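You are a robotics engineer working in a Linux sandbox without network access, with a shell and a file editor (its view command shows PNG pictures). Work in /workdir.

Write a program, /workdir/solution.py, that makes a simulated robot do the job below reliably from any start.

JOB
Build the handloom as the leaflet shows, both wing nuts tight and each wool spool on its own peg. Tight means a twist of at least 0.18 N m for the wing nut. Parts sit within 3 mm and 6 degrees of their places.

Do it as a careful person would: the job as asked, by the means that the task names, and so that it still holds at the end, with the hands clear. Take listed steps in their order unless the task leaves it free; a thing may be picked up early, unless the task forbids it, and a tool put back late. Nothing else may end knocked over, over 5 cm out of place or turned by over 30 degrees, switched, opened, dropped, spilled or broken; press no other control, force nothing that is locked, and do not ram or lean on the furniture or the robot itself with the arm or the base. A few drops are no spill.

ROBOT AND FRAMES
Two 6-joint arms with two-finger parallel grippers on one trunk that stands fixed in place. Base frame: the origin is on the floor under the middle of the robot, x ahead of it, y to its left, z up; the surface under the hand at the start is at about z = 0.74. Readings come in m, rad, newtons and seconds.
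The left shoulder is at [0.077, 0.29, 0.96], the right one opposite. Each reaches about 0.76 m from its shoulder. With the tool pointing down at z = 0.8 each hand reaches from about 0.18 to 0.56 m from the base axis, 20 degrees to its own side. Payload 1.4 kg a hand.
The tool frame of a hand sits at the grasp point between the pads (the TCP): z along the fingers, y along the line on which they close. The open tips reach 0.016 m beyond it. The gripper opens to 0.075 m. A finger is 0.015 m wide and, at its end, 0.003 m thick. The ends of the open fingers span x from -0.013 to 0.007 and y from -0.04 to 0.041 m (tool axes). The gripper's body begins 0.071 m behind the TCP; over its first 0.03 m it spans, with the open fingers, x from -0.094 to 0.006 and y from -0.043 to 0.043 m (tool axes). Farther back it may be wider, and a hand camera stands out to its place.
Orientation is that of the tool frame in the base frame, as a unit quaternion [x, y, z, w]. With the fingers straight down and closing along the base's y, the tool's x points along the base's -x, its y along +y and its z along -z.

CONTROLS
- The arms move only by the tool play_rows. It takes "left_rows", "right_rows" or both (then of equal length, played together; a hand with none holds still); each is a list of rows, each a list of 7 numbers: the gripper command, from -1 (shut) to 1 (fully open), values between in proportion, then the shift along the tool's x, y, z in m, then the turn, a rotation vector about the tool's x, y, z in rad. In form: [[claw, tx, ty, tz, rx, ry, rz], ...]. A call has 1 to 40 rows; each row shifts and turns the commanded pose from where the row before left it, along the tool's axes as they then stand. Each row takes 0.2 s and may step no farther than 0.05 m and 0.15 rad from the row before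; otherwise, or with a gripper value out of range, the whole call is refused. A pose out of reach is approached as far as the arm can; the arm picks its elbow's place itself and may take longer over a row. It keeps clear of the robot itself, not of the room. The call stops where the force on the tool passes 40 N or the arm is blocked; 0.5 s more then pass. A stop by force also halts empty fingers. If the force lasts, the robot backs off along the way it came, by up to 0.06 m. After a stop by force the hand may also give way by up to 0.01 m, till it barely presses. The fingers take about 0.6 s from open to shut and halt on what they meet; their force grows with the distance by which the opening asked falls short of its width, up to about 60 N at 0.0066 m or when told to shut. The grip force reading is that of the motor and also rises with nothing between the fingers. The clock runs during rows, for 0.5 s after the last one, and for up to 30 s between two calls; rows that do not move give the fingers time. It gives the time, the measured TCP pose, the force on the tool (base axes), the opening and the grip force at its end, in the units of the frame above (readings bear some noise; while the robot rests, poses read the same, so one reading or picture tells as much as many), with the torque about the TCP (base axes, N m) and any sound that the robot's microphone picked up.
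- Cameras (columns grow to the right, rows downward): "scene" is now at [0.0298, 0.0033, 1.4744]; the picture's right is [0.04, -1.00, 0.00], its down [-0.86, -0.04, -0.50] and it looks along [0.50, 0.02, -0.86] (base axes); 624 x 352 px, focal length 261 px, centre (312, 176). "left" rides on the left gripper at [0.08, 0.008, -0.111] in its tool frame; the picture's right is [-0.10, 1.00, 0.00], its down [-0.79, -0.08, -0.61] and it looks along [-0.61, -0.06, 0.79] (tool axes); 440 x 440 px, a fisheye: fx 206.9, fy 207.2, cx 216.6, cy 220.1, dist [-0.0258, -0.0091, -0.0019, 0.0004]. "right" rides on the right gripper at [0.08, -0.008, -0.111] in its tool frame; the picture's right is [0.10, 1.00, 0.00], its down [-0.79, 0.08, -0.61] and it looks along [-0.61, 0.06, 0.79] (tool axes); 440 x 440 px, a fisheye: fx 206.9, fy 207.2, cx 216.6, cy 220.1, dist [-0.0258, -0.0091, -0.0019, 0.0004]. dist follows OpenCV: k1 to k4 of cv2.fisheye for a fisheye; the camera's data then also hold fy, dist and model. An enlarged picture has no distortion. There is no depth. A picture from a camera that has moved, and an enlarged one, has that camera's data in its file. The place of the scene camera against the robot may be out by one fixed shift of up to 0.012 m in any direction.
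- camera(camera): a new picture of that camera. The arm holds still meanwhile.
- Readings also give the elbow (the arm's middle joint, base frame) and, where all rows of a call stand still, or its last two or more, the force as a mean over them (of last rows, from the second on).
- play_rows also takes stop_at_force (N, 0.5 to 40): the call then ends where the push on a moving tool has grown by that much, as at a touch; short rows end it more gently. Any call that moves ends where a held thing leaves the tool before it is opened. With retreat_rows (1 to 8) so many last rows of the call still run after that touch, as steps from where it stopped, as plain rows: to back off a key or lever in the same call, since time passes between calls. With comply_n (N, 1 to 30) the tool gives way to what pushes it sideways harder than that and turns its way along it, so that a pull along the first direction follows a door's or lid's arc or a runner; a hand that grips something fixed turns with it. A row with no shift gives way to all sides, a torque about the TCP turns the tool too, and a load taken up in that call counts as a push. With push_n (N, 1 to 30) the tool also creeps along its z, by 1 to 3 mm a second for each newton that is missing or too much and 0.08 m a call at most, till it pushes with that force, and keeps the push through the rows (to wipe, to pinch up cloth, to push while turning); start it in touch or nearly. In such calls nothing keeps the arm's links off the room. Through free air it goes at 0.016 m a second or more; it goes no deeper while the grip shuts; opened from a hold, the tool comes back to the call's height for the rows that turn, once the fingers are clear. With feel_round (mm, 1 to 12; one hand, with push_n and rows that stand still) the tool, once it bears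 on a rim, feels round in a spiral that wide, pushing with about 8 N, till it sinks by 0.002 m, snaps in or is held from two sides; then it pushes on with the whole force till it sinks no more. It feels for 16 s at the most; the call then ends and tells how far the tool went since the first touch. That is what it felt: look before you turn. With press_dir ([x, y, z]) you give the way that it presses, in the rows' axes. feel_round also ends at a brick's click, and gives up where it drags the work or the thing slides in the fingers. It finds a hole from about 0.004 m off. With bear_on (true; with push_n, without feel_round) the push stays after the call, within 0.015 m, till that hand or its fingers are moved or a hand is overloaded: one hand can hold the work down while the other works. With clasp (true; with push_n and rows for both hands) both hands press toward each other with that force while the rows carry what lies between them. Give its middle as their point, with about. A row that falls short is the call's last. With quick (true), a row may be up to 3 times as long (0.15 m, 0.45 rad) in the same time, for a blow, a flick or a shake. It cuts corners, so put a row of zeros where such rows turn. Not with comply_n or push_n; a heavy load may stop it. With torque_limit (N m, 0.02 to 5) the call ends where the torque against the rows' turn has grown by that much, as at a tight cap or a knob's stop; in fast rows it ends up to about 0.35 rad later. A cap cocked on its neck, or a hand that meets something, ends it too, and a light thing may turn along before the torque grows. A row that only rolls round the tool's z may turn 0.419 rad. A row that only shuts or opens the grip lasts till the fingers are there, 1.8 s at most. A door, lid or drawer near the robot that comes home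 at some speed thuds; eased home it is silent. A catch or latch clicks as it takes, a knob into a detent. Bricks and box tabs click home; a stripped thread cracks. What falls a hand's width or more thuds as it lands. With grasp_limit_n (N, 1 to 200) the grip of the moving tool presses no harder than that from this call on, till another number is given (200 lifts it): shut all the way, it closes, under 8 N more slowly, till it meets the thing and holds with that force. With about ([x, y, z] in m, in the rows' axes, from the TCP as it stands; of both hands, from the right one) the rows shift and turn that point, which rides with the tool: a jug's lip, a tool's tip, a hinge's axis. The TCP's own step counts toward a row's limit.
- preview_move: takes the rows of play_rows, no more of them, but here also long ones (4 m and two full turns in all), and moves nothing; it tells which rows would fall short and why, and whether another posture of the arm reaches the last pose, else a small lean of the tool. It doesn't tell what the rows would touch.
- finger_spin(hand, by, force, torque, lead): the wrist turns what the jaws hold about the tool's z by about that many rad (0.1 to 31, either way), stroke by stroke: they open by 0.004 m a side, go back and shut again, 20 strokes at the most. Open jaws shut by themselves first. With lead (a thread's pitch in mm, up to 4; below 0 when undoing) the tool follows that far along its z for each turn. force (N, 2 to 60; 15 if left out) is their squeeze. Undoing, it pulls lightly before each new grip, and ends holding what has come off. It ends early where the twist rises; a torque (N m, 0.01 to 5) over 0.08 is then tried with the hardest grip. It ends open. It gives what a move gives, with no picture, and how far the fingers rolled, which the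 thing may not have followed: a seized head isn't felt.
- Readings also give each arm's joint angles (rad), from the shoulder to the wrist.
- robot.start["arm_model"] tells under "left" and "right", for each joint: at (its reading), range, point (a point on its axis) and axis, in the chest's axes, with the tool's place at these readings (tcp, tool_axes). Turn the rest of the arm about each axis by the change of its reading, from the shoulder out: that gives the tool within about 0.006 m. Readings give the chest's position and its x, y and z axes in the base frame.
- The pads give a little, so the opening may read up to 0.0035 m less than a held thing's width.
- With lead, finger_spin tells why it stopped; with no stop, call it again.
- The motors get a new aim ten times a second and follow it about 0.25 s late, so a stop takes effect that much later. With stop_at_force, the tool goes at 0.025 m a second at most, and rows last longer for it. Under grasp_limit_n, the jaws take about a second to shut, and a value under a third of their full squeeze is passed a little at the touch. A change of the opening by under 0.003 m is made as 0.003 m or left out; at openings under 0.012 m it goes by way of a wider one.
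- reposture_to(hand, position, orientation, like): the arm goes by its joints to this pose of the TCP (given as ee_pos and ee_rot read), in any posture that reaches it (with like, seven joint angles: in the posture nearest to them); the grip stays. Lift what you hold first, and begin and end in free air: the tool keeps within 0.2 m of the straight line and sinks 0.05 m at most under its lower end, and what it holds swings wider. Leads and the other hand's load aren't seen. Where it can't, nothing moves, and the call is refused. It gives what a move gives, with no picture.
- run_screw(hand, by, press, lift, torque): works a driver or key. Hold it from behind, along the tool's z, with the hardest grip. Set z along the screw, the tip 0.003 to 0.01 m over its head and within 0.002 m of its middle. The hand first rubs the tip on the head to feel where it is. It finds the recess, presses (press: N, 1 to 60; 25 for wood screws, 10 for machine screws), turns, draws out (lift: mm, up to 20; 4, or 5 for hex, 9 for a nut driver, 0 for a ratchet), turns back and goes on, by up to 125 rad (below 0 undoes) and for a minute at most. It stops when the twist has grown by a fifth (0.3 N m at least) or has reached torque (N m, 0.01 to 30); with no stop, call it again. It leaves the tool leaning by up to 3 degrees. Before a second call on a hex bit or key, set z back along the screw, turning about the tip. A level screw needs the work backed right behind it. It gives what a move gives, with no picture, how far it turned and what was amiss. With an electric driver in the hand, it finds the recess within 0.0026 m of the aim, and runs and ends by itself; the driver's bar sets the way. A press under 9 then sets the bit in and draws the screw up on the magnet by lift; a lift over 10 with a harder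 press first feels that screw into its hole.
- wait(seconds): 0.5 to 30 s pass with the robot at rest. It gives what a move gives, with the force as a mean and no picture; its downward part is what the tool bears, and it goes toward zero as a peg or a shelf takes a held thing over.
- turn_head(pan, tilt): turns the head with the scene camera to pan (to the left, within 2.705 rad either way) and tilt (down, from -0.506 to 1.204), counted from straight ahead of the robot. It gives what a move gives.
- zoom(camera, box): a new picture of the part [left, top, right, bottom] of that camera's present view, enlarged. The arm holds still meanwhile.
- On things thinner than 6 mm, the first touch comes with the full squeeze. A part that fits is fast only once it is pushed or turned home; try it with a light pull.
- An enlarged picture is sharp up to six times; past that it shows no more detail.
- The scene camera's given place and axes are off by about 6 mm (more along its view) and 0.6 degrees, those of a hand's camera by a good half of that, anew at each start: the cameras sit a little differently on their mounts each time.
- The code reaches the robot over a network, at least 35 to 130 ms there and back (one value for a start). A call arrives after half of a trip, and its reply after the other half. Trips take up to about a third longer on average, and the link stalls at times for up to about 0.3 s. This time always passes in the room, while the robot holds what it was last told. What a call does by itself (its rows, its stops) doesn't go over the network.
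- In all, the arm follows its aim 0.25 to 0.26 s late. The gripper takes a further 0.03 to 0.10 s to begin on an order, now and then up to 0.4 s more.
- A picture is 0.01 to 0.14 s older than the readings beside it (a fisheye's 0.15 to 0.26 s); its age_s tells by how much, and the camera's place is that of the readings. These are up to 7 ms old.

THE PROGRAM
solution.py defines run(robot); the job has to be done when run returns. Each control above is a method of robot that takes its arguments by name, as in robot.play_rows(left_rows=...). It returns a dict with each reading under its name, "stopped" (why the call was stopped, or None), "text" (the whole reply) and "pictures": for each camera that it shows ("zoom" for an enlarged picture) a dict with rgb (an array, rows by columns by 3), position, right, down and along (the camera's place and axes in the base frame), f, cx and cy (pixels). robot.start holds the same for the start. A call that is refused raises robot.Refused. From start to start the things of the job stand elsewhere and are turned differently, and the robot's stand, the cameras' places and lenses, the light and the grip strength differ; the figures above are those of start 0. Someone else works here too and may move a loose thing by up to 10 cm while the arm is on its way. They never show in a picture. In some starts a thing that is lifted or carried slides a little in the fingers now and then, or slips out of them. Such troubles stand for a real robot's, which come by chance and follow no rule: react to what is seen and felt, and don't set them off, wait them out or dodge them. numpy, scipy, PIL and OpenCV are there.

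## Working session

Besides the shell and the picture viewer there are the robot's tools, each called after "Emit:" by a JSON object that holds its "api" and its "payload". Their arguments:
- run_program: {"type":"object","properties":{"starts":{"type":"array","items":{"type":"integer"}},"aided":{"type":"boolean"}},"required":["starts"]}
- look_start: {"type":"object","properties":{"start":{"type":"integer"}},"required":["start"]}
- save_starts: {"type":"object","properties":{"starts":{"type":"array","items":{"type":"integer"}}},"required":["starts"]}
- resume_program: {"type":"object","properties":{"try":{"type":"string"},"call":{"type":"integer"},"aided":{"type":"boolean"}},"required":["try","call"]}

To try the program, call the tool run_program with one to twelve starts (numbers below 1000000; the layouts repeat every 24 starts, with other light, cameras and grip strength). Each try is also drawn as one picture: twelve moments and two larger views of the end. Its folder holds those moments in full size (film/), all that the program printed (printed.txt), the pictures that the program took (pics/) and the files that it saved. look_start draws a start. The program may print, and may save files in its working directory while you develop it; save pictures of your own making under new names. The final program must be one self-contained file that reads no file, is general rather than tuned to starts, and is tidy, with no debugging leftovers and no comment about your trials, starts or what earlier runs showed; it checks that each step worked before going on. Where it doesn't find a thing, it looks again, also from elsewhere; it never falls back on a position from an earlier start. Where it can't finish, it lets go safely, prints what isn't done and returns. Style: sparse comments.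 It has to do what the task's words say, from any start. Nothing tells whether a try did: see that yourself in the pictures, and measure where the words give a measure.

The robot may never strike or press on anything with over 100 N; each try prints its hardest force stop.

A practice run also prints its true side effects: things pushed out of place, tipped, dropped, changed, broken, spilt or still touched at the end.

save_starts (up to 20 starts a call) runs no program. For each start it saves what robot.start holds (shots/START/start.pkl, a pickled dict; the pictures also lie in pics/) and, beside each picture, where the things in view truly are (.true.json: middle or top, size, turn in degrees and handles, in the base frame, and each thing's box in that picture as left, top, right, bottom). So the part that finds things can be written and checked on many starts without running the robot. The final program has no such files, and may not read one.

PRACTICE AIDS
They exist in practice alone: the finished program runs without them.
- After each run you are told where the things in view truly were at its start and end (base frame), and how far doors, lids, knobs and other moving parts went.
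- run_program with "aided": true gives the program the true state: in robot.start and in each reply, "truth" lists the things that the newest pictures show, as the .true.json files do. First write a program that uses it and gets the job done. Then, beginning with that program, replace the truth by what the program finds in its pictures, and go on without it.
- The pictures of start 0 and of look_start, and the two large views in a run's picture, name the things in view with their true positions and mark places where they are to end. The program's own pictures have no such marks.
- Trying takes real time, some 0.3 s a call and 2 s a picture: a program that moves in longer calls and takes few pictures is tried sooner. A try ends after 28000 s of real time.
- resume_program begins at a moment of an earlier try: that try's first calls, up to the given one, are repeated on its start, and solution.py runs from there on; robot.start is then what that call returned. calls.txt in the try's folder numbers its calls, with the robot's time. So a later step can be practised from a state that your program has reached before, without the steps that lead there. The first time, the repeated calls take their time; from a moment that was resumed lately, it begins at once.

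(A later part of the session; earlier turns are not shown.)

```bash
cd /workdir; cat src/j_job*; cat hook.py
```

```text
# ---------------------------------------------------------------- the wing nuts, and the job as a whole

NUT_GRIPS = np.array([grip((0, 0, 12), 0, lean) for lean in (10, 20, 30, 40, 50, 60)])
NUT_GAP, NOTCH = 0.056, 5 * DEG
SNUG, FIRM, TIGHT = 0.13, 0.22, 0.33  # N m, with room for the error of the reading


class Job(Handler):
    def wrench(self, nut):
        """By arm, heading and lean: what a notch of a stroke on the nut is worth there, and the way in."""
        grips = Grasps(nut.shape, NUT_GRIPS, np.full(len(NUT_GRIPS), NUT_GAP - SPARE), None)
        cost, way = np.swapaxes([self.costs(arm, nut, grips, pose(nut.p) @ yaws(72), MM) for arm in self.arms], 0, 1)
        if not np.isfinite(cost.min()):
            raise Setback("no hand can turn the nut")
        return 1 - (cost - np.sort(cost.min((0, 2)))[8]).clip(-0.3, None) / 1.2, way

    def next_stroke(self, nut, worth, last, snug):
        """Arm, lean, first heading and notches of the best stroke; a snug nut is gripped by its wing tips."""
        strokes = []
        for quarter in (1, 3) if snug else range(4):
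            heading = yaw_of(nut.T) + quarter * np.pi / 2
            gain = np.cumsum(worth[:, (round(heading / NOTCH) - np.arange(38)) % 72], 1)[:, 2:]
            if snug:
                gain = np.minimum(gain, 8) + 0.01 * gain
            if last:
                gain[last[0], :, last[1]] += 5 - 4 * snug
            side, notches, lean = np.unravel_index(gain.argmax(), gain.shape)
            strokes.append((gain.max(), side, lean, heading, notches + 2))
        if np.isfinite(max(strokes)[0]):
            return max(strokes)[1:]
        if not snug:
            raise Setback("no hand can turn the nut")
        return self.next_stroke(nut, worth, last, False)

    def surround(self, arm, nut, grasp, way, swing, wary):
        """Bring the open fingers round a nut on its stud: by a swing about it if one is given, else from outside."""
        def at(distance):
            return backed(pose(nut.p) @ grasp, way, distance)

        def look(wary=False):
            self.look(arm, [nut.corners()], nut, spread(0.3, 0.7, 0.1, 4), wary)
            axis = apply(self.base.T, nut.slot.seats[0, :3, 3])
            nut.T = pose(np.r_[axis[:2], nut.p[2]], yaw=yaw_of(nut.T))

        if swing is None:
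            self.travel(arm, at(BACK_OFF), NUT_GAP)
        else:
            arm.arrive(arm.postures(turned(EZ, np.linspace(-swing, 0, int(abs(swing) / 0.1) + 2), nut.p) @ at(0)))
        look(wary)
        miss = between(at(0) @ pose(PAD), arm.tool.T @ pose(PAD))
        self.note("  round", miss[:3], "%.0f" % (miss[5] / DEG))
        if norm(miss[:3]) > 2.5 * MM:
            back = (at(0.014) - at(0))[:3, 3]
            if swing is None:
                self.steer(arm, lambda: at(0.022), back, lambda: [PAD], 2.5 * MM, look)
            self.steer(arm, lambda: at(0), back, lambda: [PAD], 2 * MM, look)

    def stroke(self, arm, nut, notches, idle, snug):
        """Grip the nut and turn it, in short steps near the beam; gives the greatest twist, and whether the nut stalled."""
        arm.jaws(0, rows=3, grasp_limit_n=200)
        if arm.gap < 10 * MM:
            raise Setback("the nut is not in the fingers")
        to_go, start, gap = (nut.local[2, 3] - NUT_SEAT) / PITCH, arm.tool.T, arm.gap
        done, twists, stalled = 0, [0.0], False
        while done < notches and not stalled:
            more = min(notches - done, notches if to_go > 2 else 1 if snug else 2)
            # Bearing down starts the thread, and at the end keeps the loom from turning along.
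            self.swing(arm, nut, start, (done + np.arange(1, more + 1)) * NOTCH, 6 * MM if snug else 3 * MM * (to_go > 5.5))
            done += more
            twists.append(arm.twist - np.median(idle))
            if len(idle) < 12 and to_go > 2 and twists[-1] < TIGHT:
                idle.append(arm.twist)
            snug = snug or twists[-1] > SNUG
            stalled = twists[-1] > TIGHT or min(twists[-4:]) > SNUG or 0.03 < arm.gap < gap - 0.5 * MM
        turn = between(start, arm.tool.T)[5]
        nut.T = raised(turned(EZ, turn, nut.p) @ nut.T, turn / (2 * np.pi) * PITCH)
        self.note("stroke", arm.side, "n %d turn %.0f to go %.1f gap %.1f %.1f idle %.2f" % (
            notches, turn / DEG, to_go, gap * 1e3, arm.gap * 1e3, np.median(idle)), np.round(twists[1:], 2).tolist())
        arm.unclamp(NUT_GAP)
        return max(twists), stalled

    def screw(self, nut):
        """Turn a nut down its stud, stroke by stroke, till it is tight."""
        worth, ways = self.wrench(nut)
        arm = last = None
        idle, snug, tight, stalls = ([0.08], [0.08]), False, False, []
        for _ in range(90):
            side, lean, heading, notches = self.next_stroke(nut, worth, last, snug)
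            swing = None
            if last == (side, lean):
                now = yaw_of(arm.tool.T @ inv(NUT_GRIPS[lean]))
                swing = (heading - now + 0.5) % (2 * np.pi) - 0.5
                if worth[side, np.rint(np.linspace(now, now + swing, 72) / NOTCH).astype(int)[2:] % 72, lean].min() < -3:
                    swing = None
            arm, last = self.arms[side], (side, lean)
            way = ways[side, round(heading / NOTCH) % 72, lean]
            self.surround(arm, nut, pose(yaw=heading) @ NUT_GRIPS[lean], way, swing, snug)
            across = abs(wrap(heading - yaw_of(nut.T), np.pi))
            self.note("  heading %.0f lean %d across %.0f" % (heading / DEG, lean, across / DEG))
            if 15 * DEG < across < 82 * DEG:
                continue
            twist, stalled = self.stroke(arm, nut, notches, idle[side], snug)
            to_go = (nut.local[2, 3] - NUT_SEAT) / PITCH
            snug = snug or (to_go < 1.6 and twist > SNUG)
            stalls = stalls + [twist] if stalled else []
            tight = twist > TIGHT or sum(t > FIRM for t in stalls) > 1
            if len(stalls) > 3 or (tight and to_go < 0.8):
                break
        self.withdraw(arm)
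        self.inspect(arm, nut, True)
        nut.tight = tight and nut.local[2, 3] < NUT_SEAT + 2 * MM
        if not nut.tight:
            raise Setback("the nut does not come tight")
        for slot in self.slots:
            if slot.kind.name == "rod" and slot.part:
                slot.lead, slot.part.doubted = slot.lead * any(s.kind is nut.kind for s in self.undone()), True

    def recover(self):
        """After a setback: see what the hands still hold, draw them out and go over the table again."""
        for arm in self.arms:
            if arm.held:
                arm.jaws(0)
            if arm.held and arm.gap < EMPTY:
                self.lose(arm.held)
                arm.held = arm.bound = None
            if arm.bound:
                self.let_go(arm)
            elif not arm.held and arm.claw == -1 and arm.gap > EMPTY:
                arm.unclamp(arm.gap + SPARE)
        self.survey()

    def work_on(self, slot):
        """Take the next step towards filling a slot."""
        def at_hand():
            return any(map(slot.suits, self.parts))

        holder = next((arm for arm in self.arms if arm.held), None)
        if holder and slot.suits(holder.held) and not slot.part:
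            self.deliver(holder, slot)
        elif holder:
            self.set_down(holder)
        elif slot.part and slot.part.doubted:
            self.verify(slot)
        elif slot.part:
            self.screw(slot.part)
        elif at_hand():
            self.fetch(slot)
        else:
            self.survey()
            if not at_hand() and slot.setbacks % 2:
                self.verify(slot)
            if not at_hand() and not slot.part:
                self.scout(at_hand)
                if not at_hand():
                    raise Setback("the %s is not to be found" % slot.name)

    def prepare(self):
        for arm in self.arms:
            arm.go_home()
        self.robot.turn_head(pan=0.0, tilt=1.04)

    def undone(self):
        return [slot for slot in self.slots if not slot.done()]

    def build(self):
        """Work through the leaflet's steps, and go over the finished loom once more."""
        for _ in range(200):
            slot = (self.undone() or self.slots[-1:])[0]
            untried = [arm for arm in self.arms if not arm.toured]
            try:
                self.note("step", slot.name)
                if self.stale or slot.done():
                    self.recover()
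                    if not self.undone():
                        return
                elif untried:
                    self.tour(untried[-1])
                else:
                    self.work_on(slot)
            except (Setback, self.robot.Refused) as why:
                self.note("SETBACK", slot.name, why)
                self.stale, slot.setbacks = True, slot.setbacks + 1
                if slot.setbacks > 11:
                    print("giving up:", why)
                    return

    def stand_down(self):
        """Leave nothing in the hands, and draw them clear."""
        for arm in self.arms:
            for step in (self.let_go if arm.bound else self.set_down,) * bool(arm.held) + (self.park,):
                try:
                    step(arm)
                except (Setback, self.robot.Refused) as why:
                    print("while standing down:", why)


def run(robot):
    job = Job(robot)
    job.prepare()
    job.build()
    if job.undone():
        job.stand_down()
        print("not done:", ", ".join(slot.name for slot in job.undone()))
    else:
        print("the loom is built")

# ======================= development hooks (never in the final file)
import pickle, time, traceback, os, sys
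from PIL import Image
np.set_printoptions(precision=2,suppress=True,linewidth=200)
LOG=[None];OFF=np.zeros(3)
def log(*a):
    if LOG[0] is None: LOG[0]=open('log.txt','w')
    print(ROBOT[0].calls,*[(x*1e3 if isinstance(x,(np.ndarray,np.floating)) else x) for x in a],file=LOG[0],flush=True)
ROBOT=[None]
class Proxy:
    def __init__(s,r,calls=0): s.r=r;s.start=r.start;s.Refused=r.Refused;s.calls=calls;s.truth=r.start.get('truth');s.last=None
    def __getattr__(s,k):
        if k.startswith('__'): raise AttributeError(k)
        def f(**kw):
            out=getattr(s.r,k)(**kw);s.calls+=1
            if out.get('truth'): s.truth=out['truth']
            if k not in('camera','zoom'): s.last=out
            if out.get('stopped'): log('STOPPED',k,out['stopped'])
            s.text=out['text']
            for line in out['text'].split('\n'):
                if any(w in line for w in('short','reach','could')): log('TEXT',line)
                if any(w in line for w in('sound','heard','thud','click','crack')): log('SOUND',line)
            return out
        return f
def draw(view,nodes,blockers=(),scale=1.5,spacing=3):
    im=cv2.resize(view.rgb.astype(np.uint8),None,fx=scale,fy=scale,interpolation=cv2.INTER_CUBIC)
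    for node,P,T,w in outline(view,nodes,blockers,spacing):
        uv=(view.project(apply(node.T,P))+0.5)*scale-0.5
        for (u,v),k in zip(uv,w): cv2.circle(im,(int(round(u*16)),int(round(v*16))),11,(0,255,0) if k==1 else (255,0,255),-1,cv2.LINE_AA,4)
    return im
def flat(o,memo):
    if isinstance(o,Proxy): return ('robot',)
    if isinstance(o,Shape):
        for k,v in SHAPES.items():
            if v is o: return ('shape',k)
    if isinstance(o,Kind): return ('kind',o.name)
    if isinstance(o,(Node,Cell,Chain,Slot,Shape,View)):
        if id(o) not in memo:
            memo[id(o)]=None;memo[id(o)]=(type(o).__name__,{k:flat(v,memo) for k,v in o.__dict__.items() if k not in('reply','rgb')})
        return ('obj',id(o))
    if isinstance(o,(list,tuple)): return ('list',[flat(x,memo) for x in o])
    if isinstance(o,dict): return ('dict',[(flat(k,memo),flat(v,memo)) for k,v in o.items()])
    return ('val',o)
def unflat(root,memo):
    made={i:object.__new__(globals()[c]) for i,(c,_) in memo.items()}
    def u(x):
        t=x[0]
        return ROBOT[0] if t=='robot' else SHAPES[x[1]] if t=='shape' else KINDS[x[1]] if t=='kind' else made[x[1]] if t=='obj' else [u(y) for y in x[1]] if t=='list' else {u(a):u(b) for a,b in x[1]} if t=='dict' else x[1]
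    for i,(c,d) in memo.items(): made[i].__dict__.update({k:u(v) for k,v in d.items()})
    return u(root)
def checkpoint(job,tag=''):
    memo={};root=flat(job,memo);pickle.dump((root,memo,ROBOT[0].calls),open('ck%d.pkl'%ROBOT[0].calls,'wb'));log('CHECKPOINT',tag)
def restore(path):
    root,memo,calls=pickle.load(open(path,'rb'));ROBOT[0].calls=calls;return unflat(root,memo)
def kind_of(n): return ([k for k in ('post','lower beam','top beam','bracket','rod','spool','nut') if k in n]+[None])[0]
def truth_pose(t):
    k=kind_of(t['name']);x,y,z=t['centre'];a=(t['yaw']+90)*DEG
    T=pose((x,y,z if k=='rod' else t['foot_top_z'][0]),yaw=a-(np.pi/2 if k=='nut' else 0))
    return T@pose((0.017,0,0)) if k=='bracket' else T
def truth_world(job,things):
    rod=[t for t in things if 'rod' in t['name']][0];b=np.array(rod['centre'])-[0.075,-0.3195,0.015]
    job.tray.T=pose(b+[0.075,0,-0.006]);job.base.T=pose(b);job.leaflet.T=pose(b+[0.273,0,-0.006]);job.parts=[]
    for t in things:
        if kind_of(t['name']):
            p=Part(KINDS[kind_of(t['name'])],truth_pose(t));job.parts.append(p)
            if p.name=='spool': p.name=t['name'].replace(' wool','');p.colour=np.array(WOOL[p.name.split()[0]])
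def truth_of(part):
    c=apply(part.T,part.shape.middle)-OFF;ts=[t for t in (ROBOT[0].truth or []) if kind_of(t['name'])==part.kind.name]
    if not ts: return 'no truth'
    t=min(ts,key=lambda t:norm(c-t['centre']));return 'est-true %s tilt %.1f/%s'%(((c-t['centre'])*1e3).round(1),tilt_of(part.T)/DEG,t['tilt'])
SAVE=dict(pics=True,raw=False)
_look=Cell.look
def dd(A,B):
    e=between(A,B);return str(np.r_[e[:3]*1e3,e[3:]/DEG].round(1))
def look(self,arm,foci=(),target=None,*a,**kw):
    t0=time.time();T0=arm.tool.T;got=[];old=arm.pictures;t1=target and target.T;h0=arm.held and arm.held.local;b0=self.base.T
    def pics(*f):
        v=old(*f);got.extend(v)
        if SAVE['raw']:
            del arm.pictures
            os.makedirs('raw',exist_ok=True);memo={};root=flat((self,arm,[{k:(x.astype(np.uint8) if k=='rgb' else x) for k,x in w.__dict__.items() if k!='maps'} for w in got],target),memo)
            pickle.dump((root,memo),open('raw/%04d.pkl'%ROBOT[0].calls,'wb'))
        return v
    arm.pictures=pics
    oldw=self.watch;self.watch=lambda p:(got.append(Cell.watch(self,p)),got[-1])[1]
    try: return _look(self,arm,foci,target,*a,**kw)
    finally:
        self.__dict__.pop('watch',None)
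        arm.__dict__.pop('pictures',None)
        if got:
            n=ROBOT[0].calls
            log('look',arm.side[0],'agree %.2f'%agreement(self.marks+self.parts),'tool',dd(T0,arm.tool.T),'base',(self.base.p-b0[:3,3])[:2],('%s %d/%.2f d%s'%(target.name,target.points,target.match,dd(t1,target.T))+truth_of(target)) if target else '',('held %d/%.2f d%s '%(arm.held.points,arm.held.match,dd(h0,arm.held.local))+truth_of(arm.held)) if arm.held else '',['%s %.2f'%(p.name,p.match) for p in self.parts+self.marks if p.points>25 and p.match<0.5] or '','%.1fs'%(time.time()-t0))
            if SAVE['pics']:
                os.makedirs('o',exist_ok=True)
                Image.fromarray(np.hstack([cv2.copyMakeBorder(i,0,660-i.shape[0],0,0,0) for i in [draw(v,self.marks+self.parts+arm.tips,self.blockers()) for v in got[-4:]]])).save('o/%04d.jpg'%n,quality=80)
Cell.look=look
_survey=Cell.survey
def survey(self):
    v=_survey(self);os.makedirs('o',exist_ok=True)
    Image.fromarray(draw(v,self.marks+self.parts,self.marks+self.parts,scale=1)).save('o/%04d_s.jpg'%ROBOT[0].calls,quality=85)
    pickle.dump((v.rgb.astype(np.uint8),v.f,v.c,v.eye.T,ROBOT[0].truth),open('o/%04d_s.pkl'%ROBOT[0].calls,'wb'))
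    ts=[t for t in ROBOT[0].truth or [] if 'base' in t['name']]
    if ts: OFF[:2]=(apply(self.base.T,self.base.shape.middle)-ts[0]['centre'])[:2];log('offset',OFF)
    return v
Cell.survey=survey
Scene.note=lambda self,*a:log(*a)
_work=Job.work_on
def work_on(self,slot):
    checkpoint(self,slot.name+' t=%.0f real=%.0f'%(ROBOT[0].last['time_s'] if ROBOT[0].last else 0,time.time()-T00));return _work(self,slot)
Job.work_on=work_on
T00=time.time()
_follow=Arm.follow
def follow(self,path,**kw):
    try: return _follow(self,path,**kw)
    finally:
        r=ROBOT[0].last
        log('  move',self.side[0],len(path),'miss',dd(self.tool_at(path[-1]),self.tool.T),'F',r.get(self.side+'_mean force',r[self.side+'_force']),'gap %.1f'%(self.gap*1e3))
Arm.follow=follow
def begin(robot,ck=None):
    ROBOT[0]=Proxy(robot)
    if ck: return restore(ck)
    job=Job(ROBOT[0]);job.prepare();return job
def guarded(f):
    def run(robot):
        try: f(robot)
        except Exception as e:
            log(traceback.format_exc());print('EXC',repr(e))
    return run
_wo=Job.work_on
def work_on2(self,slot):
    if time.time()-T00>LIMIT_S[0]: raise RuntimeError('real time is up')
    return _wo(self,slot)
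Job.work_on=work_on2;LIMIT_S=[5300]
```

```bash
cd /workdir; cat /tmp/rod.py; cat L; ./py /tmp/rod.py 037 | head -120
```

```text
import sys,glob,pickle,numpy as np
R=sys.argv[1]
for d in sorted(glob.glob(f'/workdir/runs/{R}_start*')):
    out=[]
    for f in sorted(glob.glob(d+'/o/*_s.pkl')):
        tr=pickle.load(open(f,'rb'))[-1] or []
        posts=[t['centre'] for t in tr if 'post' in t['name']];rod=[t['centre'] for t in tr if 'rod' in t['name']]
        if len(posts)==2 and rod and rod[0][2]>0.8:
            out.append((f[-10:-6],((np.array(rod[0])-np.mean(posts,0))*1e3).round(1).tolist()))
    print(d[-10:],out)
#!/bin/bash
# L run start from to [width]: log lines between calls
awk -v a=$3 -v b=$4 '$1>=a && $1<=b' /workdir/runs/$1_start$2/log.txt | grep -vE "CHECKP|   check| step " | sed -E 's/ +/ /g; s/\[ /[/g; s/ \]/]/g; s/ [0-9.]+s$//; s/(-?)0\.([] ])/0\2/g' | cut -c1-${5:-230}
37_start27 [('0533', [-36.0, 0.0, 19.0]), ('0846', [-36.0, 5.0, 19.0]), ('0907', [-35.0, 2.0, 19.0]), ('1339', [-36.0, 2.5, 19.0]), ('1346', [-36.0, 2.5, 19.0]), ('1358', [-36.0, 2.5, 19.0]), ('1365', [-36.0, 2.5, 19.0]), ('1432', [-36.0, 2.5, 19.0]), ('1439', [-36.0, 2.5, 19.0]), ('1451', [-36.0, 2.5, 19.0]), ('1458', [-36.0, 2.5, 19.0]), ('1465', [-36.0, 2.5, 19.0]), ('1472', [-36.0, 2.5, 19.0]), ('1479', [-36.0, 2.5, 19.0]), ('1486', [-36.0, 2.5, 19.0]), ('1493', [-36.0, 2.5, 19.0]), ('1500', [-36.0, 2.5, 19.0]), ('1507', [-36.0, 2.5, 19.0])]
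37_start28 [('0561', [-35.0, 0.0, 19.0]), ('0913', [-35.0, 6.0, 19.0]), ('1435', [-35.5, -0.5, 19.0]), ('1521', [-35.5, -0.5, 19.0])]
37_start31 [('0784', [-36.0, 2.0, 19.0]), ('0837', [-36.0, 1.0, 19.0]), ('1282', [-36.0, -1.0, 19.0]), ('1407', [-36.0, -1.0, 19.0])]
37_start32 [('0756', [-36.0, 3.0, 19.0]), ('0799', [-36.0, -0.0, 19.0]), ('1217', [-36.0, -1.0, 19.0]), ('1314', [-36.0, -1.0, 19.0]), ('1399', [-36.0, -1.0, 19.0])]
37_start35 [('0494', [-333.0, -492.0, 132.0]), ('0570', [-35.0, 1.0, 19.0]), ('0957', [-35.5, 4.0, 19.0]), ('1367', [-35.5, 2.0, 19.0]), ('1561', [-35.5, 2.0, 19.0])]
37_start36 [('0847', [-36.0, 0.5, 19.0]), ('1302', [-35.5, 1.0, 19.0]), ('1327', [-35.5, 1.0, 19.0]), ('1418', [-35.5, 1.0, 19.0])]
37_start37 []
37_start38 [('0799', [-36.0, 3.0, 19.0]), ('1267', [-36.0, 0.0, 19.0]), ('1331', [-36.0, 0.0, 19.0]), ('1450', [-36.0, 0.0, 19.0])]
37_start40 [('0850', [-36.5, 1.0, 19.0]), ('0907', [-35.5, -2.0, 19.0]), ('1367', [-35.5, -0.5, 19.0]), ('1456', [-35.5, -0.5, 19.0])]
37_start41 [('0478', [-36.0, 2.0, 19.0]), ('0876', [-35.0, 3.0, 19.0]), ('0913', [-35.0, 3.0, 19.0]), ('0926', [-35.0, 3.0, 19.0]), ('0972', [-35.0, 3.0, 19.0]), ('1410', [-35.5, -0.0, 19.0]), ('1423', [-35.5, -0.0, 19.0]), ('1430', [-35.5, -0.0, 19.0]), ('1497', [-35.5, -0.0, 19.0]), ('1504', [-35.5, -0.0, 19.0]), ('1516', [-35.5, -0.0, 19.0]), ('1523', [-35.5, -0.0, 19.0]), ('1590', [-35.5, -0.0, 19.0]), ('1597', [-35.5, -0.0, 19.0]), ('1609', [-35.5, -0.0, 19.0]), ('1616', [-35.5, -0.0, 19.0]), ('1683', [-35.5, -0.0, 19.0]), ('1690', [-35.5, -0.0, 19.0]), ('1702', [-35.5, -0.0, 19.0]), ('1709', [-35.5, -0.0, 19.0]), ('1776', [-35.5, -0.0, 19.0]), ('1783', [-35.5, -0.0, 19.0]), ('1795', [-35.5, -0.0, 19.0]), ('1802', [-35.5, -0.0, 19.0]), ('1869', [-35.5, -0.0, 19.0]), ('1876',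 [-35.5, -0.0, 19.0])]
37_start44 [('0424', [-36.0, -1.0, 19.0]), ('0781', [-35.0, 2.0, 19.0]), ('1299', [-35.5, -0.5, 19.0]), ('1374', [-35.5, -0.5, 19.0])]
37_start45 [('1132', [-35.5, -0.0, 19.0]), ('1199', [-35.5, -0.0, 19.0]), ('1299', [-35.5, -0.0, 19.0])]
```

```bash
cd /workdir; grep -h SETBACK runs/037_*/log.txt | cut -d' ' -f2- | sort | uniq -c | sort -rn | head -40; ./L 037 37 290 560 200 | grep -v "  move" | head -120
```

```text
     17 SETBACK heddle rod the heddle rod is not in its seat
     11 SETBACK left bracket no way to bring the left bracket
      8 SETBACK red spool the red spool is not where it was
      8 SETBACK red spool no way to bring the red spool
      6 SETBACK red spool the red spool is not to be found
      4 SETBACK cream spool the left arm fell short: injected slip
      3 SETBACK right bracket the bracket does not go on
      2 SETBACK red spool the left arm fell short: injected slip
      2 SETBACK orange spool the left arm fell short: injected slip
      2 SETBACK left wing nut the nut is not where it was
      2 SETBACK blue spool the left arm fell short: injected slip
      1 SETBACK top beam the right arm fell short: stopped in row 8 (right hand): the held thing left the tool; the commanded pose is now the measured one
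      1 SETBACK top beam the right arm fell short: stopped in row 14 (right hand): the held thing left the tool; the commanded pose is now the measured one
      1 SETBACK right post something has been moved
      1 SETBACK red spool the right arm fell short: injected slip
      1 SETBACK red spool something has been moved
      1 SETBACK left bracket the bracket is not where it was
      1 SETBACK heddle rod the rod has shifted in the fingers
      1 SETBACK heddle rod the base is not where it was
      1 SETBACK cream spool the cream spool is not where it was
      1 SETBACK blue spool the blue spool is not where it was
      1 SETBACK blue spool out of the right arm's reach
291 loom 0.91 
291 look l agree 0.91 tool [-0.2 -0.3 -0.2 0 0.1 0] base [-0.09 0.13] held 127/0.88 d[0.1 0 -0.1 0.1 0 -0.1] est-true [7.3 1.9 -1.2] tilt 0.3/0
291 steer [-0.89 0.8 3.23]
292 move l 10 miss [-0.1 -0.7 -2.8 0.1 0.3 -0.2] F [3.73, -9.4, 2.59] gap 14.9
294 loom 0.90 
294 look l agree 0.91 tool [0.1 0.3 0 0 0 0] base [0.02 0.02] held 125/0.90 d[-0.2 0 0 0 -0.2 0] est-true [7.5 2.2 -0.8] tilt 0.2/1
294 steer [-0.01 0.56 2.97]
295 move l 5 miss [2. -1.1 6.6 -0.5 -0.9 0.2] F [3.23, -8.42, 3.4] gap 14.9
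297 loom 0.91 
297 look l agree 0.91 tool [-0.1 -0.1 0.3 0 -0.1 0] base [0.21 -0.09] held 127/0.86 d[0 0 0.1 -0.1 0 0.1] est-true [6.7 1.5 -1.3] tilt 1.0/0
297 gate 64.0 2.3513906972852925 64.89448467995562
298 move l 10 miss [-1.2 -0.6 1.6 -0.4 0 -0.1] F [1.84, -5.04, 1.52] gap 14.9
300 loom 0.89 
300 look l agree 0.90 tool [0.3 0.3 0 0.1 0 0] base [-0.11 0.1] held 125/0.92 d[0 0 0 0 0 0] est-true [6.9 2.3 -1.2] tilt 0.2/1
300 steer [0.76 0.52 -1.7]
301 move l 9 miss [0.1 0.2 -2.6 0 0.2 0] F [3.14, -8.66, 2.36] gap 14.9
303 loom 0.89 
303 look l agree 0.91 tool [-0.3 -0.3 -0.2 0 0 0] base [0.03 0.11] held 125/0.89 d[0 0 -0.1 0.1 0 -0.1] est-true [7.4 1.7 -0.7] tilt 0.2/1
303 steer [0.34 0.14 3.]
304 move l 10 miss [-0.3 0 1.8 0.1 0 0] F [2.57, -6.71, 2.45] gap 14.9
306 loom 0.89 
306 look l agree 0.90 tool [0 -0.1 -0.1 -0.1 0.1 0] base [-0.08 -0.19] held 128/0.91 d[0 0.1 0.1 -0.1 0 0.3] est-true [7.4 1.8 -1.2] tilt 0.4/1
306 steer [0.21 -0.19 -1.65]
307 move l 7 miss [2.6 -1.3 6.2 -0.4 -1. 0.1] F [3.55, -9.1, 3.45] gap 14.9
309 loom 0.91 
309 look l agree 0.92 tool [0 0.3 0.2 0.1 0 0.1] base [0.16 0.19] held 128/0.91 d[-0.1 0 -0.1 -0.1 -0.2 -0.3] est-true [7.3 1.6 -0.6] tilt 1.3/1
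309 gate 64.0 3.0793256306473236 64.68321189106885
310 move l 10 miss [0.7 0.6 -2.4 0.3 -0.1 0] F [3.43, -7.64, 1.9] gap 14.9
312 loom 0.89 
312 look l agree 0.90 tool [0 0 -0.5 0 0.1 0] base [-0.25 -0.14] held 128/0.88 d[0 0 0 0.1 0 0.2] est-true [7.4 1.6 -0.8] tilt 0.5/1
312 steer [-0.93 -0.96 2.99]
313 move l 10 miss [-0.2 0.4 -0.2 0.4 0.2 0.1] F [2.33, -5.5, 1.18] gap 14.9
315 loom 0.90 
315 look l agree 0.90 tool [0 0 0.3 0 0 0] base [0.07 -0.09] held 128/0.89 d[0 0 0 0 0 0] est-true [7.2 2.3 -0.9] tilt 0.5/1
315 steer [0.46 -0.77 0.01]
316 move l 6 miss [2. -1.4 6.2 -0.6 -1.2 0.2] F [2.03, -5.54, 2.25] gap 14.9
318 loom 0.91 
318 look l agree 0.92 tool [0 -0.3 0.3 -0.1 0 0.1] base [0.18 0.05] held 128/0.92 d[0 0 0 -0.1 -0.1 -0.2] est-true [6.8 2. -0.5] tilt 1.5/1
318 gate 64.0 3.7997220154241194 64.82032008547789
319 move l 10 miss [0 0.6 -1.6 0.1 0.2 -0.3] F [3.31, -7.81, 1.86] gap 14.9
321 loom 0.89 
321 look l agree 0.90 tool [0.1 0.4 -0.3 0.1 0 0] base [-0.17 0.12] held 128/0.90 d[0 0 0 0.1 0.1 0.2] est-true [6.7 2.5 -0.9] tilt 0.5/1
321 steer [-0.14 -0.72 2.11]
322 move l 9 miss [0.2 -0.4 2.2 -0.2 0 0.1] F [2.6, -5.8, 1.95] gap 14.9
324 loom 0.89 
324 look l agree 0.90 tool [0 0 0.2 0.1 0 -0.1] base [-0.12 -0.01] held 128/0.93 d[-0.1 0 0.1 0.1 0 0] est-true [6.7 2.4 -0.4] tilt 0.1/1
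324 steer [-0.43 0.36 -2.49]
325 move l 9 miss [0 0 -0.8 0.2 0.1 -0.2] F [2.71, -6.38, 1.73] gap 14.9
327 loom 0.90 
327 look l agree 0.91 tool [0 0.1 0.1 0 0 0.1] base [0.21 0.17] held 128/0.88 d[-0.1 0 -0.1 0 -0.1 -0.1] est-true [7.3 1.9 -0.6] tilt 0.2/1
327 steer [0.18 -0.02 0.79]
328 move l 6 miss [1.9 -1.1 6.6 -0.7 -1.1 0.6] F [2.94, -7.3, 2.75] gap 14.9
330 loom 0.87 
330 look l agree 0.90 tool [0.1 -0.2 0.2 0 -0.1 -0.1] base [0.04 -0.17] held 129/0.90 d[0 0 0.1 0 0 0.1] est-true [6.7 1.9 -0.3] tilt 1.3/1
330 gate 64.0 1.6507884747813664 64.9474036777572
331 move l 10 miss [-0.3 0.3 0.8 0 0 0] F [3.49, -7.39, 1.98] gap 14.9
333 loom 0.88 
333 look l agree 0.89 tool [-0.1 0.3 -0.2 0 0.1 0] base [-0.05 0.14] held 127/0.87 d[0 0 -0.1 -0.1 -0.1 0] est-true [7.1 2.4 -0.3] tilt 0.2/1
333 steer [0.48 -0.6 -0.54]
334 move l 6 miss [1.2 -1. 6.4 -0.5 -0.9 -0.1] F [1.66, -4.08, 1.97] gap 14.9
336 loom 0.91 
336 look l agree 0.92 tool [0.1 -0.1 0.5 -0.1 0 0.1] base [-0.04 0.1] held 130/0.90 d[0 0 0.1 0.2 0.1 0] est-true [7. 2.8 -0.3] tilt 1.1/1
336 gate 64.0 1.9037109807143369 64.7360020001655
337 move l 10 miss [0.8 0.3 0.9 -0.3 -0.1 0] F [3.5, -9.52, 2.53] gap 14.9
339 loom 0.89 
339 look l agree 0.90 tool [-0.1 0 -0.3 0.1 0 -0.1] base [0.07 -0.12] held 129/0.90 d[0.1 0.1 -0.1 -0.2 0 -0.2] est-true [6.9 2.2 -0.1] tilt 0.2/0
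339 steer [-0.42 -0.28 -0.72]
340 move l 6 miss [1.8 -1.9 6.5 -0.5 -1.3 0.2] F [2.86, -7.31, 3.83] gap 14.9
342 loom 0.75 
342 look l agree 0.84 tool [0 -0.3 0.3 -0.1 0 0] base [0.11 -0.05] held 130/0.86 d[-0.1 0 0 0.1 -0.2 -0.1] est-true [6.6 1.7 -1.] tilt 1.6/1 ['post 0.45']
342 gate 64.0 3.8935721871889535 65.25307967692807
342 SETBACK right bracket the bracket does not go on
344 move l 9 miss [-0.6 0.8 0.4 -0.1 0 -0.2] F [-3.05, 9.78, -4.12] gap 14.9
346 move l 47 miss [-1.2 -0.2 -2.8 -0.4 0.3 0] F [2.24, 6.24, 2.27] gap 14.9
354 locate tray 0.95 0.95 [-0.44 -0.04] -0.0
354 locate base 0.94 0.94 [0.25 -0.03] -0.1
354 ends 0.69 -1.5
354 find nut 0.73 [674.0, -317.0, 749.0, 0]
354 deliver 0.3 0
356 move l 47 miss [0.1 -2.5 0.4 -0.3 -0.2 -0.1] F [-3.19, 11.56, -4.78] gap 14.9
358 loom 0.90 
358 look l agree 0.91 tool [0 0.5 -0.2 0 -0.1 0.1] base [0.27 -0.18] held 129/0.87 d[-0.2 0 0 -0.1 -0.2 0.3] est-true [7.9 1.8 -0.7] tilt 0.5/0
359 move l 8 miss [-0.5 -1.1 -3.7 0.2 0.2 0] F [2.96, -7.4, 2.41] gap 14.9
361 loom 0.90 
361 look l agree 0.91 tool [-0.4 -0.1 -0.5 0.1 0 -0.1] base [-0.06 0.07] held 130/0.88 d[0.2 0 -0.1 0 0.1 0] est-true [6.9 1.5 -0.6] tilt 0.5/1
361 steer [0.93 1.14 4.49]
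362 move l 10 miss [-0.2 0 -3.6 0.3 0.2 0.1] F [3.63, -10.4, 3.17] gap 14.9
364 loom 0.89 
364 look l agree 0.90 tool [-0.3 -0.3 -0.1 0 0 -0.1] base [-0.02 0.02] held 130/0.88 d[-0.1 0 0.1 0 0 0] est-true [7.3 1.5 -0.1] tilt 0.4/1
364 steer [0.55 0.21 3.87]
365 move l 4 miss [-1.1 0 0.8 0.2 0.1 -0.1] F [3.0, -7.17, 1.94] gap 14.9
367 loom 0.90 
367 look l agree 0.90 tool [0.1 -0.1 0.2 -0.1 0 0] base [-0.13 -0.06] held 130/0.87 d[0.1 0 0 0 0 0] est-true [6.7 1.6 -0.4] tilt 0.2/1
367 gate 93.5 0.9170695667751749 87.33738866828932
368 move l 8 miss [-1. 0.6 1.2 0 -0.1 -0.2] F [3.84, -8.31, 2.15] gap 14.9
370 loom 0.90 
370 look l agree 0.90 tool [0.2 0.3 -0.1 0 0 0] base [-0.12 0.05] held 130/0.87 d[0.2 0 0 0.1 0.1 -0.1] est-true [6.8 1.4 -0.7] tilt 0.1/1
370 steer [0.7 -0.7 -1.05]
371 move l 9 miss [-0.2 0.6 0.4 0 -0.2 0.1] F [1.76, -3.92, 0.69] gap 14.9
373 loom 0.89 
373 look l agree 0.89 tool [-0.2 -0.1 -0.1 0 0.1 -0.1] base [-0.11 -0.03] held 130/0.88 d[0 0 0 0 0 0] est-true [7. 2.3 -0.3] tilt 0.3/0
373 steer [0.29 -0.64 -0.46]
374 move l 6 miss [1.1 -2. 6.4 -0.9 -0.7 0.1] F [2.89, -8.25, 3.99] gap 14.9
376 loom 0.91 
376 look l agree 0.91 tool [0.5 0.1 0.7 -0.1 -0.1 0.1] base [-0.05 0] held 130/0.85 d[0 0 0 0 -0.1 -0.2] est-true [7.1 1.8 -1.1] tilt 1.3/1
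376 gate 64.0 2.843800189836027 64.90662521428159
377 move l 10 miss [0.1 -0.4 3.6 0 0 -0.1] F [1.76, -4.35, 1.25] gap 14.9
379 loom 0.91 
379 look l agree 0.90 tool [-0.4 -0.1 -0.2 0.1 0 0] base [0.07 0.13] held 130/0.87 d[-0.1 0 0 -0.1 -0.1 0.2] est-true [7.1 2.2 -0.3] tilt 0.4/1
379 steer [0.21 0.66 -3.52]
380 move l 9 miss [0.7 0.3 -2.6 0.2 0 0.2] F [3.62, -8.56, 1.93] gap 14.9
382 loom 0.88 
382 look l agree 0.90 tool [0 0.1 -0.2 0 0 0] base [-0.08 -0.03] held 129/0.88 d[0 0 0 0.2 0 0] est-true [7.1 2.4 -0.6] tilt 0.2/1
382 steer [-0.77 -0.61 2.91]
383 move l 10 miss [0.2 -0.5 2.1 -0.2 0.1 0] F [3.24, -7.45, 2.29] gap 14.9
385 loom 0.91 
385 look l agree 0.90 tool [0.1 -0.1 0.2 0 0 0] base [-0.01 -0.06] held 130/0.88 d[0.1 0 -0.1 -0.1 0.1 0.1] est-true [6.4 2.2 -0.5] tilt 0.1/1
385 steer [-0.11 0.53 -2.19]
386 move l 9 miss [-0.2 0.2 -0.3 0.2 0.1 -0.1] F [3.71, -8.7, 2.51] gap 14.9
388 loom 0.90 
```

```bash
cd /workdir; ./L 037 37 0 290 210 | grep -vE "move|loom" | grep -E "offset|plan|gap|inspect|deliver|gate|down|SETB" | head -60; ./L 037 37 480 640 210 | grep -vE "move|loom|steer" | head -90
```

```text
42 plan left post right 0.1 post [580.16 -237.72 746.99] [0 0 150] [500 0 -866.03] skew 0 0
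61 gap 0.0148 15.7
64 deliver 0.0 0
83 gate 19.5 0.24733405091732602 9.667928725694331
86 down 1.2904996703484988 0.4675901645662117
91 inspect [0.07 -0.12 0.4] [0.0, -0.7, 0.4] 0.86 387
91 plan right post right 0.1 post [507.54 -237.06 746.93] [0 0 150] [342.02 0 -939.69] skew 0 0
108 gap 0.0148 15.7
111 deliver 0.0 0
127 gate 19.5 0.12153022776347729 12.70624494009498
130 down 0.36579083172961485 0.5474160237411985
135 inspect [0.07 -0.1 0.64] [-0.0, -0.4, 0.2] 0.83 410
135 plan lower beam right 2.1 lower beam [581.65 -37.47 753.71] [0 -118. 14.] [0 766.04 -642.79] skew 0 1
159 gap 0.0337 34.0
163 deliver 0.4 0
188 gate 163.0 1.238018089953835 155.000710110479
198 gate 134.0 1.1799411948473677 128.53116271594024
208 gate 70.0 2.986371193120807 60.90023093146346
213 down 0.7537424541701571 32.07789899773861
218 down 1.2864125539014541 1.017338835988535
224 inspect [-0.66 0.79 0.68] [0.0, -0.2, 0.0] 0.97 390
224 plan right bracket left 7.4 bracket [460.98 162.1 745.98] [-46.5 0 13.21] [-43.62 0 -999.05] skew 0 0
243 gap 0.0149 16.0
246 deliver inf 0
246 set down [498.18 185.02 746.] tip 0 cost 0.2 1.8
252 down 1.1841017879241356 -0.09004445773463932
257 plan right bracket left 1.9 bracket [498.88 184.29 745.98] [-46.5 0 15.39] [737.28 0 -675.59] skew 0 1
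268 gap 0.0151 16.0
271 deliver 0.2 0
282 gate 93.5 0.6932432474589508 83.20773091720646
482 look l agree 0.92 tool [0.2 0.1 0.2 -0.1 0 0.1] base [0.1 0.03] held 139/0.92 d[-0.4 0 -0.1 0 -0.6 0] est-true [7.5 1.8 -0.3] tilt 2.0/1
482 gate 64.0 2.365064149772663 64.91273084656545
485 look l agree 0.90 tool [-0.3 -0.2 -0.3 0.1 0 -0.1] base [-0.06 0.04] held 139/0.91 d[0.1 0 0 -0.1 0.1 -0.1] est-true [7.3 1.9 -0.8] tilt 0.3/1
488 look l agree 0.90 tool [0.3 0.2 0.2 0 0 0] base [-0.16 0.02] held 125/0.85 d[0.2 -0.1 0.1 0.3 0.4 0.4] est-true [7.5 2.1 -1.1] tilt 1.0/0
488 gate 64.0 3.121398480740471 64.73180485626673
488 SETBACK right bracket the bracket does not go on
500 locate tray 0.93 0.93 [-0.54 -0.03] -0.0
500 locate base 0.92 0.92 [0.18 -0.09] 0.1
500 ends 0.70 -1.0
500 deliver 0.5 0
500 set down [466.59 227.2 746.] tip 0 cost 0.1 1.4
503 look l agree 0.84 tool [2.7 -0.4 -0.3 -0.1 -0.2 0.1] base [0.21 -0.11] held 123/0.83 d[0.6 0 -0.5 -0.3 0.4 -0.1] est-true [4.4 -1.6 -0.7] tilt 0.6/1
506 look l agree 0.78 tool [0 -0.6 0.3 0.1 -0.1 -0.2] base [0.11 -0.32] held 123/0.82 d[0 0 0 0.1 0 -0.1] est-true [4.2 -0.7 -0.9] tilt 0.7/1
506 down 0.18756097702177488 -0.33287690320449315
511 look l agree 0.85 tool [-1. -0.3 -0.9 -0.1 0.3 -0.1] base [0.03 -0.16] bracket 289/0.98 d[-1.5 1.9 0 0 0 -0.4]est-true [2.9 1.2 0.4] tilt 0.0/0
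511 plan right bracket left 1.6 bracket [466.32 228.4 746.01] [-46.5 0 15.26] [819.15 0 -573.58] skew 0 0
515 look l agree 0.83 tool [0.4 0.3 0.3 0 0 0.1] base [-0.01 -0.07] bracket 269/0.98 d[-0.5 0.9 0 0 0 -0.1]est-true [2.5 2.1 0.4] tilt 0.1/0
518 look l agree 0.86 tool [0.2 1.9 0.6 0 -0.2 0.3] base [0.04 -0.13] bracket 232/0.98 d[-0.1 -0.4 0 0 0 0.1]est-true [2.4 1.7 0.4] tilt 0.1/0
521 look l agree 0.86 tool [0 0.5 0 0 0 0] base [0.06 -0.17] bracket 146/0.99 d[0.4 -0.7 0 0 0 -0.1]est-true [2.8 0.9 0.4] tilt 0.1/0
522 gap 0.0149 16.0
525 look l agree 0.86 tool [0 -0.3 -0.5 0.1 0 0] base [0.18 0] held 114/0.95 d[0.1 -0.4 -0.5 0.3 -0.1 0.2] est-true [3.2 1.7 -0.1] tilt 1.0/1
525 deliver 0.1 0
528 look l agree 0.91 tool [-1. -1.5 -0.2 0 0.1 -0.3] base [-0.1 0.18] held 116/1.00 d[0 0 0.1 0 0 0] est-true [5.4 1.6 -0.5] tilt 0.6/1
531 look l agree 0.92 tool [0.5 0.6 0.3 0.1 0 0.1] base [-0.05 0.28] held 115/1.00 d[0.1 -0.1 -0.2 0.1 0.1 0.1] est-true [4.6 1.6 -0.7] tilt 0.9/1
534 look l agree 0.93 tool [0.2 -0.1 -0.1 -0.1 0.1 0] base [-0.12 -0.01] held 114/1.00 d[0 0 0 -0.1 0 0] est-true [5.2 1.8 0.1] tilt 0.3/0
534 gate 93.5 0.5505085902527568 83.65137212712214
537 look l agree 0.93 tool [0.1 0 0.7 -0.1 0 0] base [-0.09 -0.06] held 113/0.99 d[-0.2 0 0.3 0 0.1 -0.1] est-true [5.1 1.5 0] tilt 0.1/1
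540 look l agree 0.92 tool [0.1 0.1 0.3 0 0 0] base [0.04 0.09] held 113/0.99 d[-0.1 0 0 0 -0.1 0] est-true [5. 1.9 -0.6] tilt 0.2/1
540 gate 64.0 0.6413887469915505 60.06218969501009
543 look l agree 0.94 tool [0.1 0.2 0.1 0 -0.1 0.1] base [0.22 0.07] held 112/1.00 d[0 0 0 0 0 -0.1] est-true [5.2 1.5 -0.7] tilt 0.4/1
543 down 0.460758648439887 33.96623630709239
546 look l agree 0.93 tool [0 0 -0.1 0.1 -0.1 0] base [0.12 0.11] held 111/0.97 d[-0.1 0 0.2 0.1 0.1 0.2] est-true [5.4 2.3 -0.6] tilt 0.6/1
546 down 0.86617871447143 1.082492325645168
551 look l agree 0.94 tool [-2.5 -1.7 -1.1 0 0.2 -0.4] base [0.25 -0.08] bracket 298/0.94 d[0.3 -0.4 0.4 0.1 -2.1 -0.3]est-true [3.7 2.3 0.2] tilt 2.2/3
551 inspect [0.04 -0.36 0.43] [0.1, -2.1, -0.3] 0.94 298
551 plan left bracket left 10.1 bracket [707.27 224.04 739.92] [-46.6 0 17.39] [252.16 692.81 -675.59] skew 20 0
555 look l agree 0.71 tool [1.1 0.5 3.2 -0.1 -0.5 0.1] base [0 0] bracket 390/0.72 d[4.8 -2.3 0 0 0 4.7]est-true [1.8 1.7 0.2] tilt 0.1/0
558 find bracket 0.74 [768.0, 237.0, 750.0, 0]
558 look l agree 0.60 tool [-0.1 -0.8 -0.1 0 0.1 -0.1] base [0 0] bracket 381/0.30 d[0 0 0 0 0 0]est-true [-56.2 0.7 0.2] tilt 0.1/0 ['bracket 0.42']
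558 SETBACK left bracket the bracket is not where it was
568 locate tray 0.94 0.94 [-0.26 -0.11] 0.0
568 locate base 0.93 0.93 [-0.02 -0.07] 0.1
568 ends 0.70 -0.5
568 SETBACK left bracket no way to bring the left bracket
575 locate tray 0.95 0.95 [-0.19 -0.06] 0.0
575 locate base 0.92 0.92 [0.04 -0.07] 0.1
575 ends 0.71 0.0
575 SETBACK left bracket no way to bring the left bracket
582 locate tray 0.94 0.94 [-0.15 -0.03] 0.0
582 locate base 0.93 0.93 [0.07 -0.06] 0.1
582 ends 0.71 0.0
582 SETBACK left bracket no way to bring the left bracket
589 locate tray 0.94 0.94 [-0.11 -0.01] 0.0
589 locate base 0.93 0.93 [0.08 -0.05] 0.1
589 ends 0.72 0.0
589 SETBACK left bracket no way to bring the left bracket
596 locate tray 0.96 0.96 [-0.1 0.01] 0.0
596 locate base 0.93 0.93 [0.07 -0.04] 0.0
596 ends 0.72 0.0
596 SETBACK left bracket no way to bring the left bracket
603 locate tray 0.95 0.95 [-0.08 0.02] 0.0
603 locate base 0.93 0.93 [0.08 -0.04] 0.0
603 ends 0.71 0.0
603 SETBACK left bracket no way to bring the left bracket
610 locate tray 0.95 0.95 [-0.08 0.02] 0.0
610 locate base 0.93 0.93 [0.07 -0.04] 0.0
610 ends 0.72 0.0
610 SETBACK left bracket no way to bring the left bracket
617 locate tray 0.95 0.95 [-0.07 0.04] -0.0
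617 locate base 0.93 0.93 [0.07 -0.04] 0.0
617 ends 0.72 0.0
617 SETBACK left bracket no way to bring the left bracket
624 locate tray 0.95 0.95 [-0.07 0.02] 0.0
624 locate base 0.93 0.93 [0.08 -0.04] 0.0
624 ends 0.72 0.0
624 SETBACK left bracket no way to bring the left bracket
631 locate tray 0.95 0.95 [-0.08 0.02] 0.0
631 locate base 0.92 0.92 [0.07 -0.03] 0.0
631 ends 0.72 0.0
631 SETBACK left bracket no way to bring the left bracket
638 locate tray 0.95 0.95 [-0.07 0.02] 0.0
638 locate base 0.92 0.92 [0.08 -0.04] 0.0
638 ends 0.71 0.0
638 SETBACK left bracket no way to bring the left bracket
```

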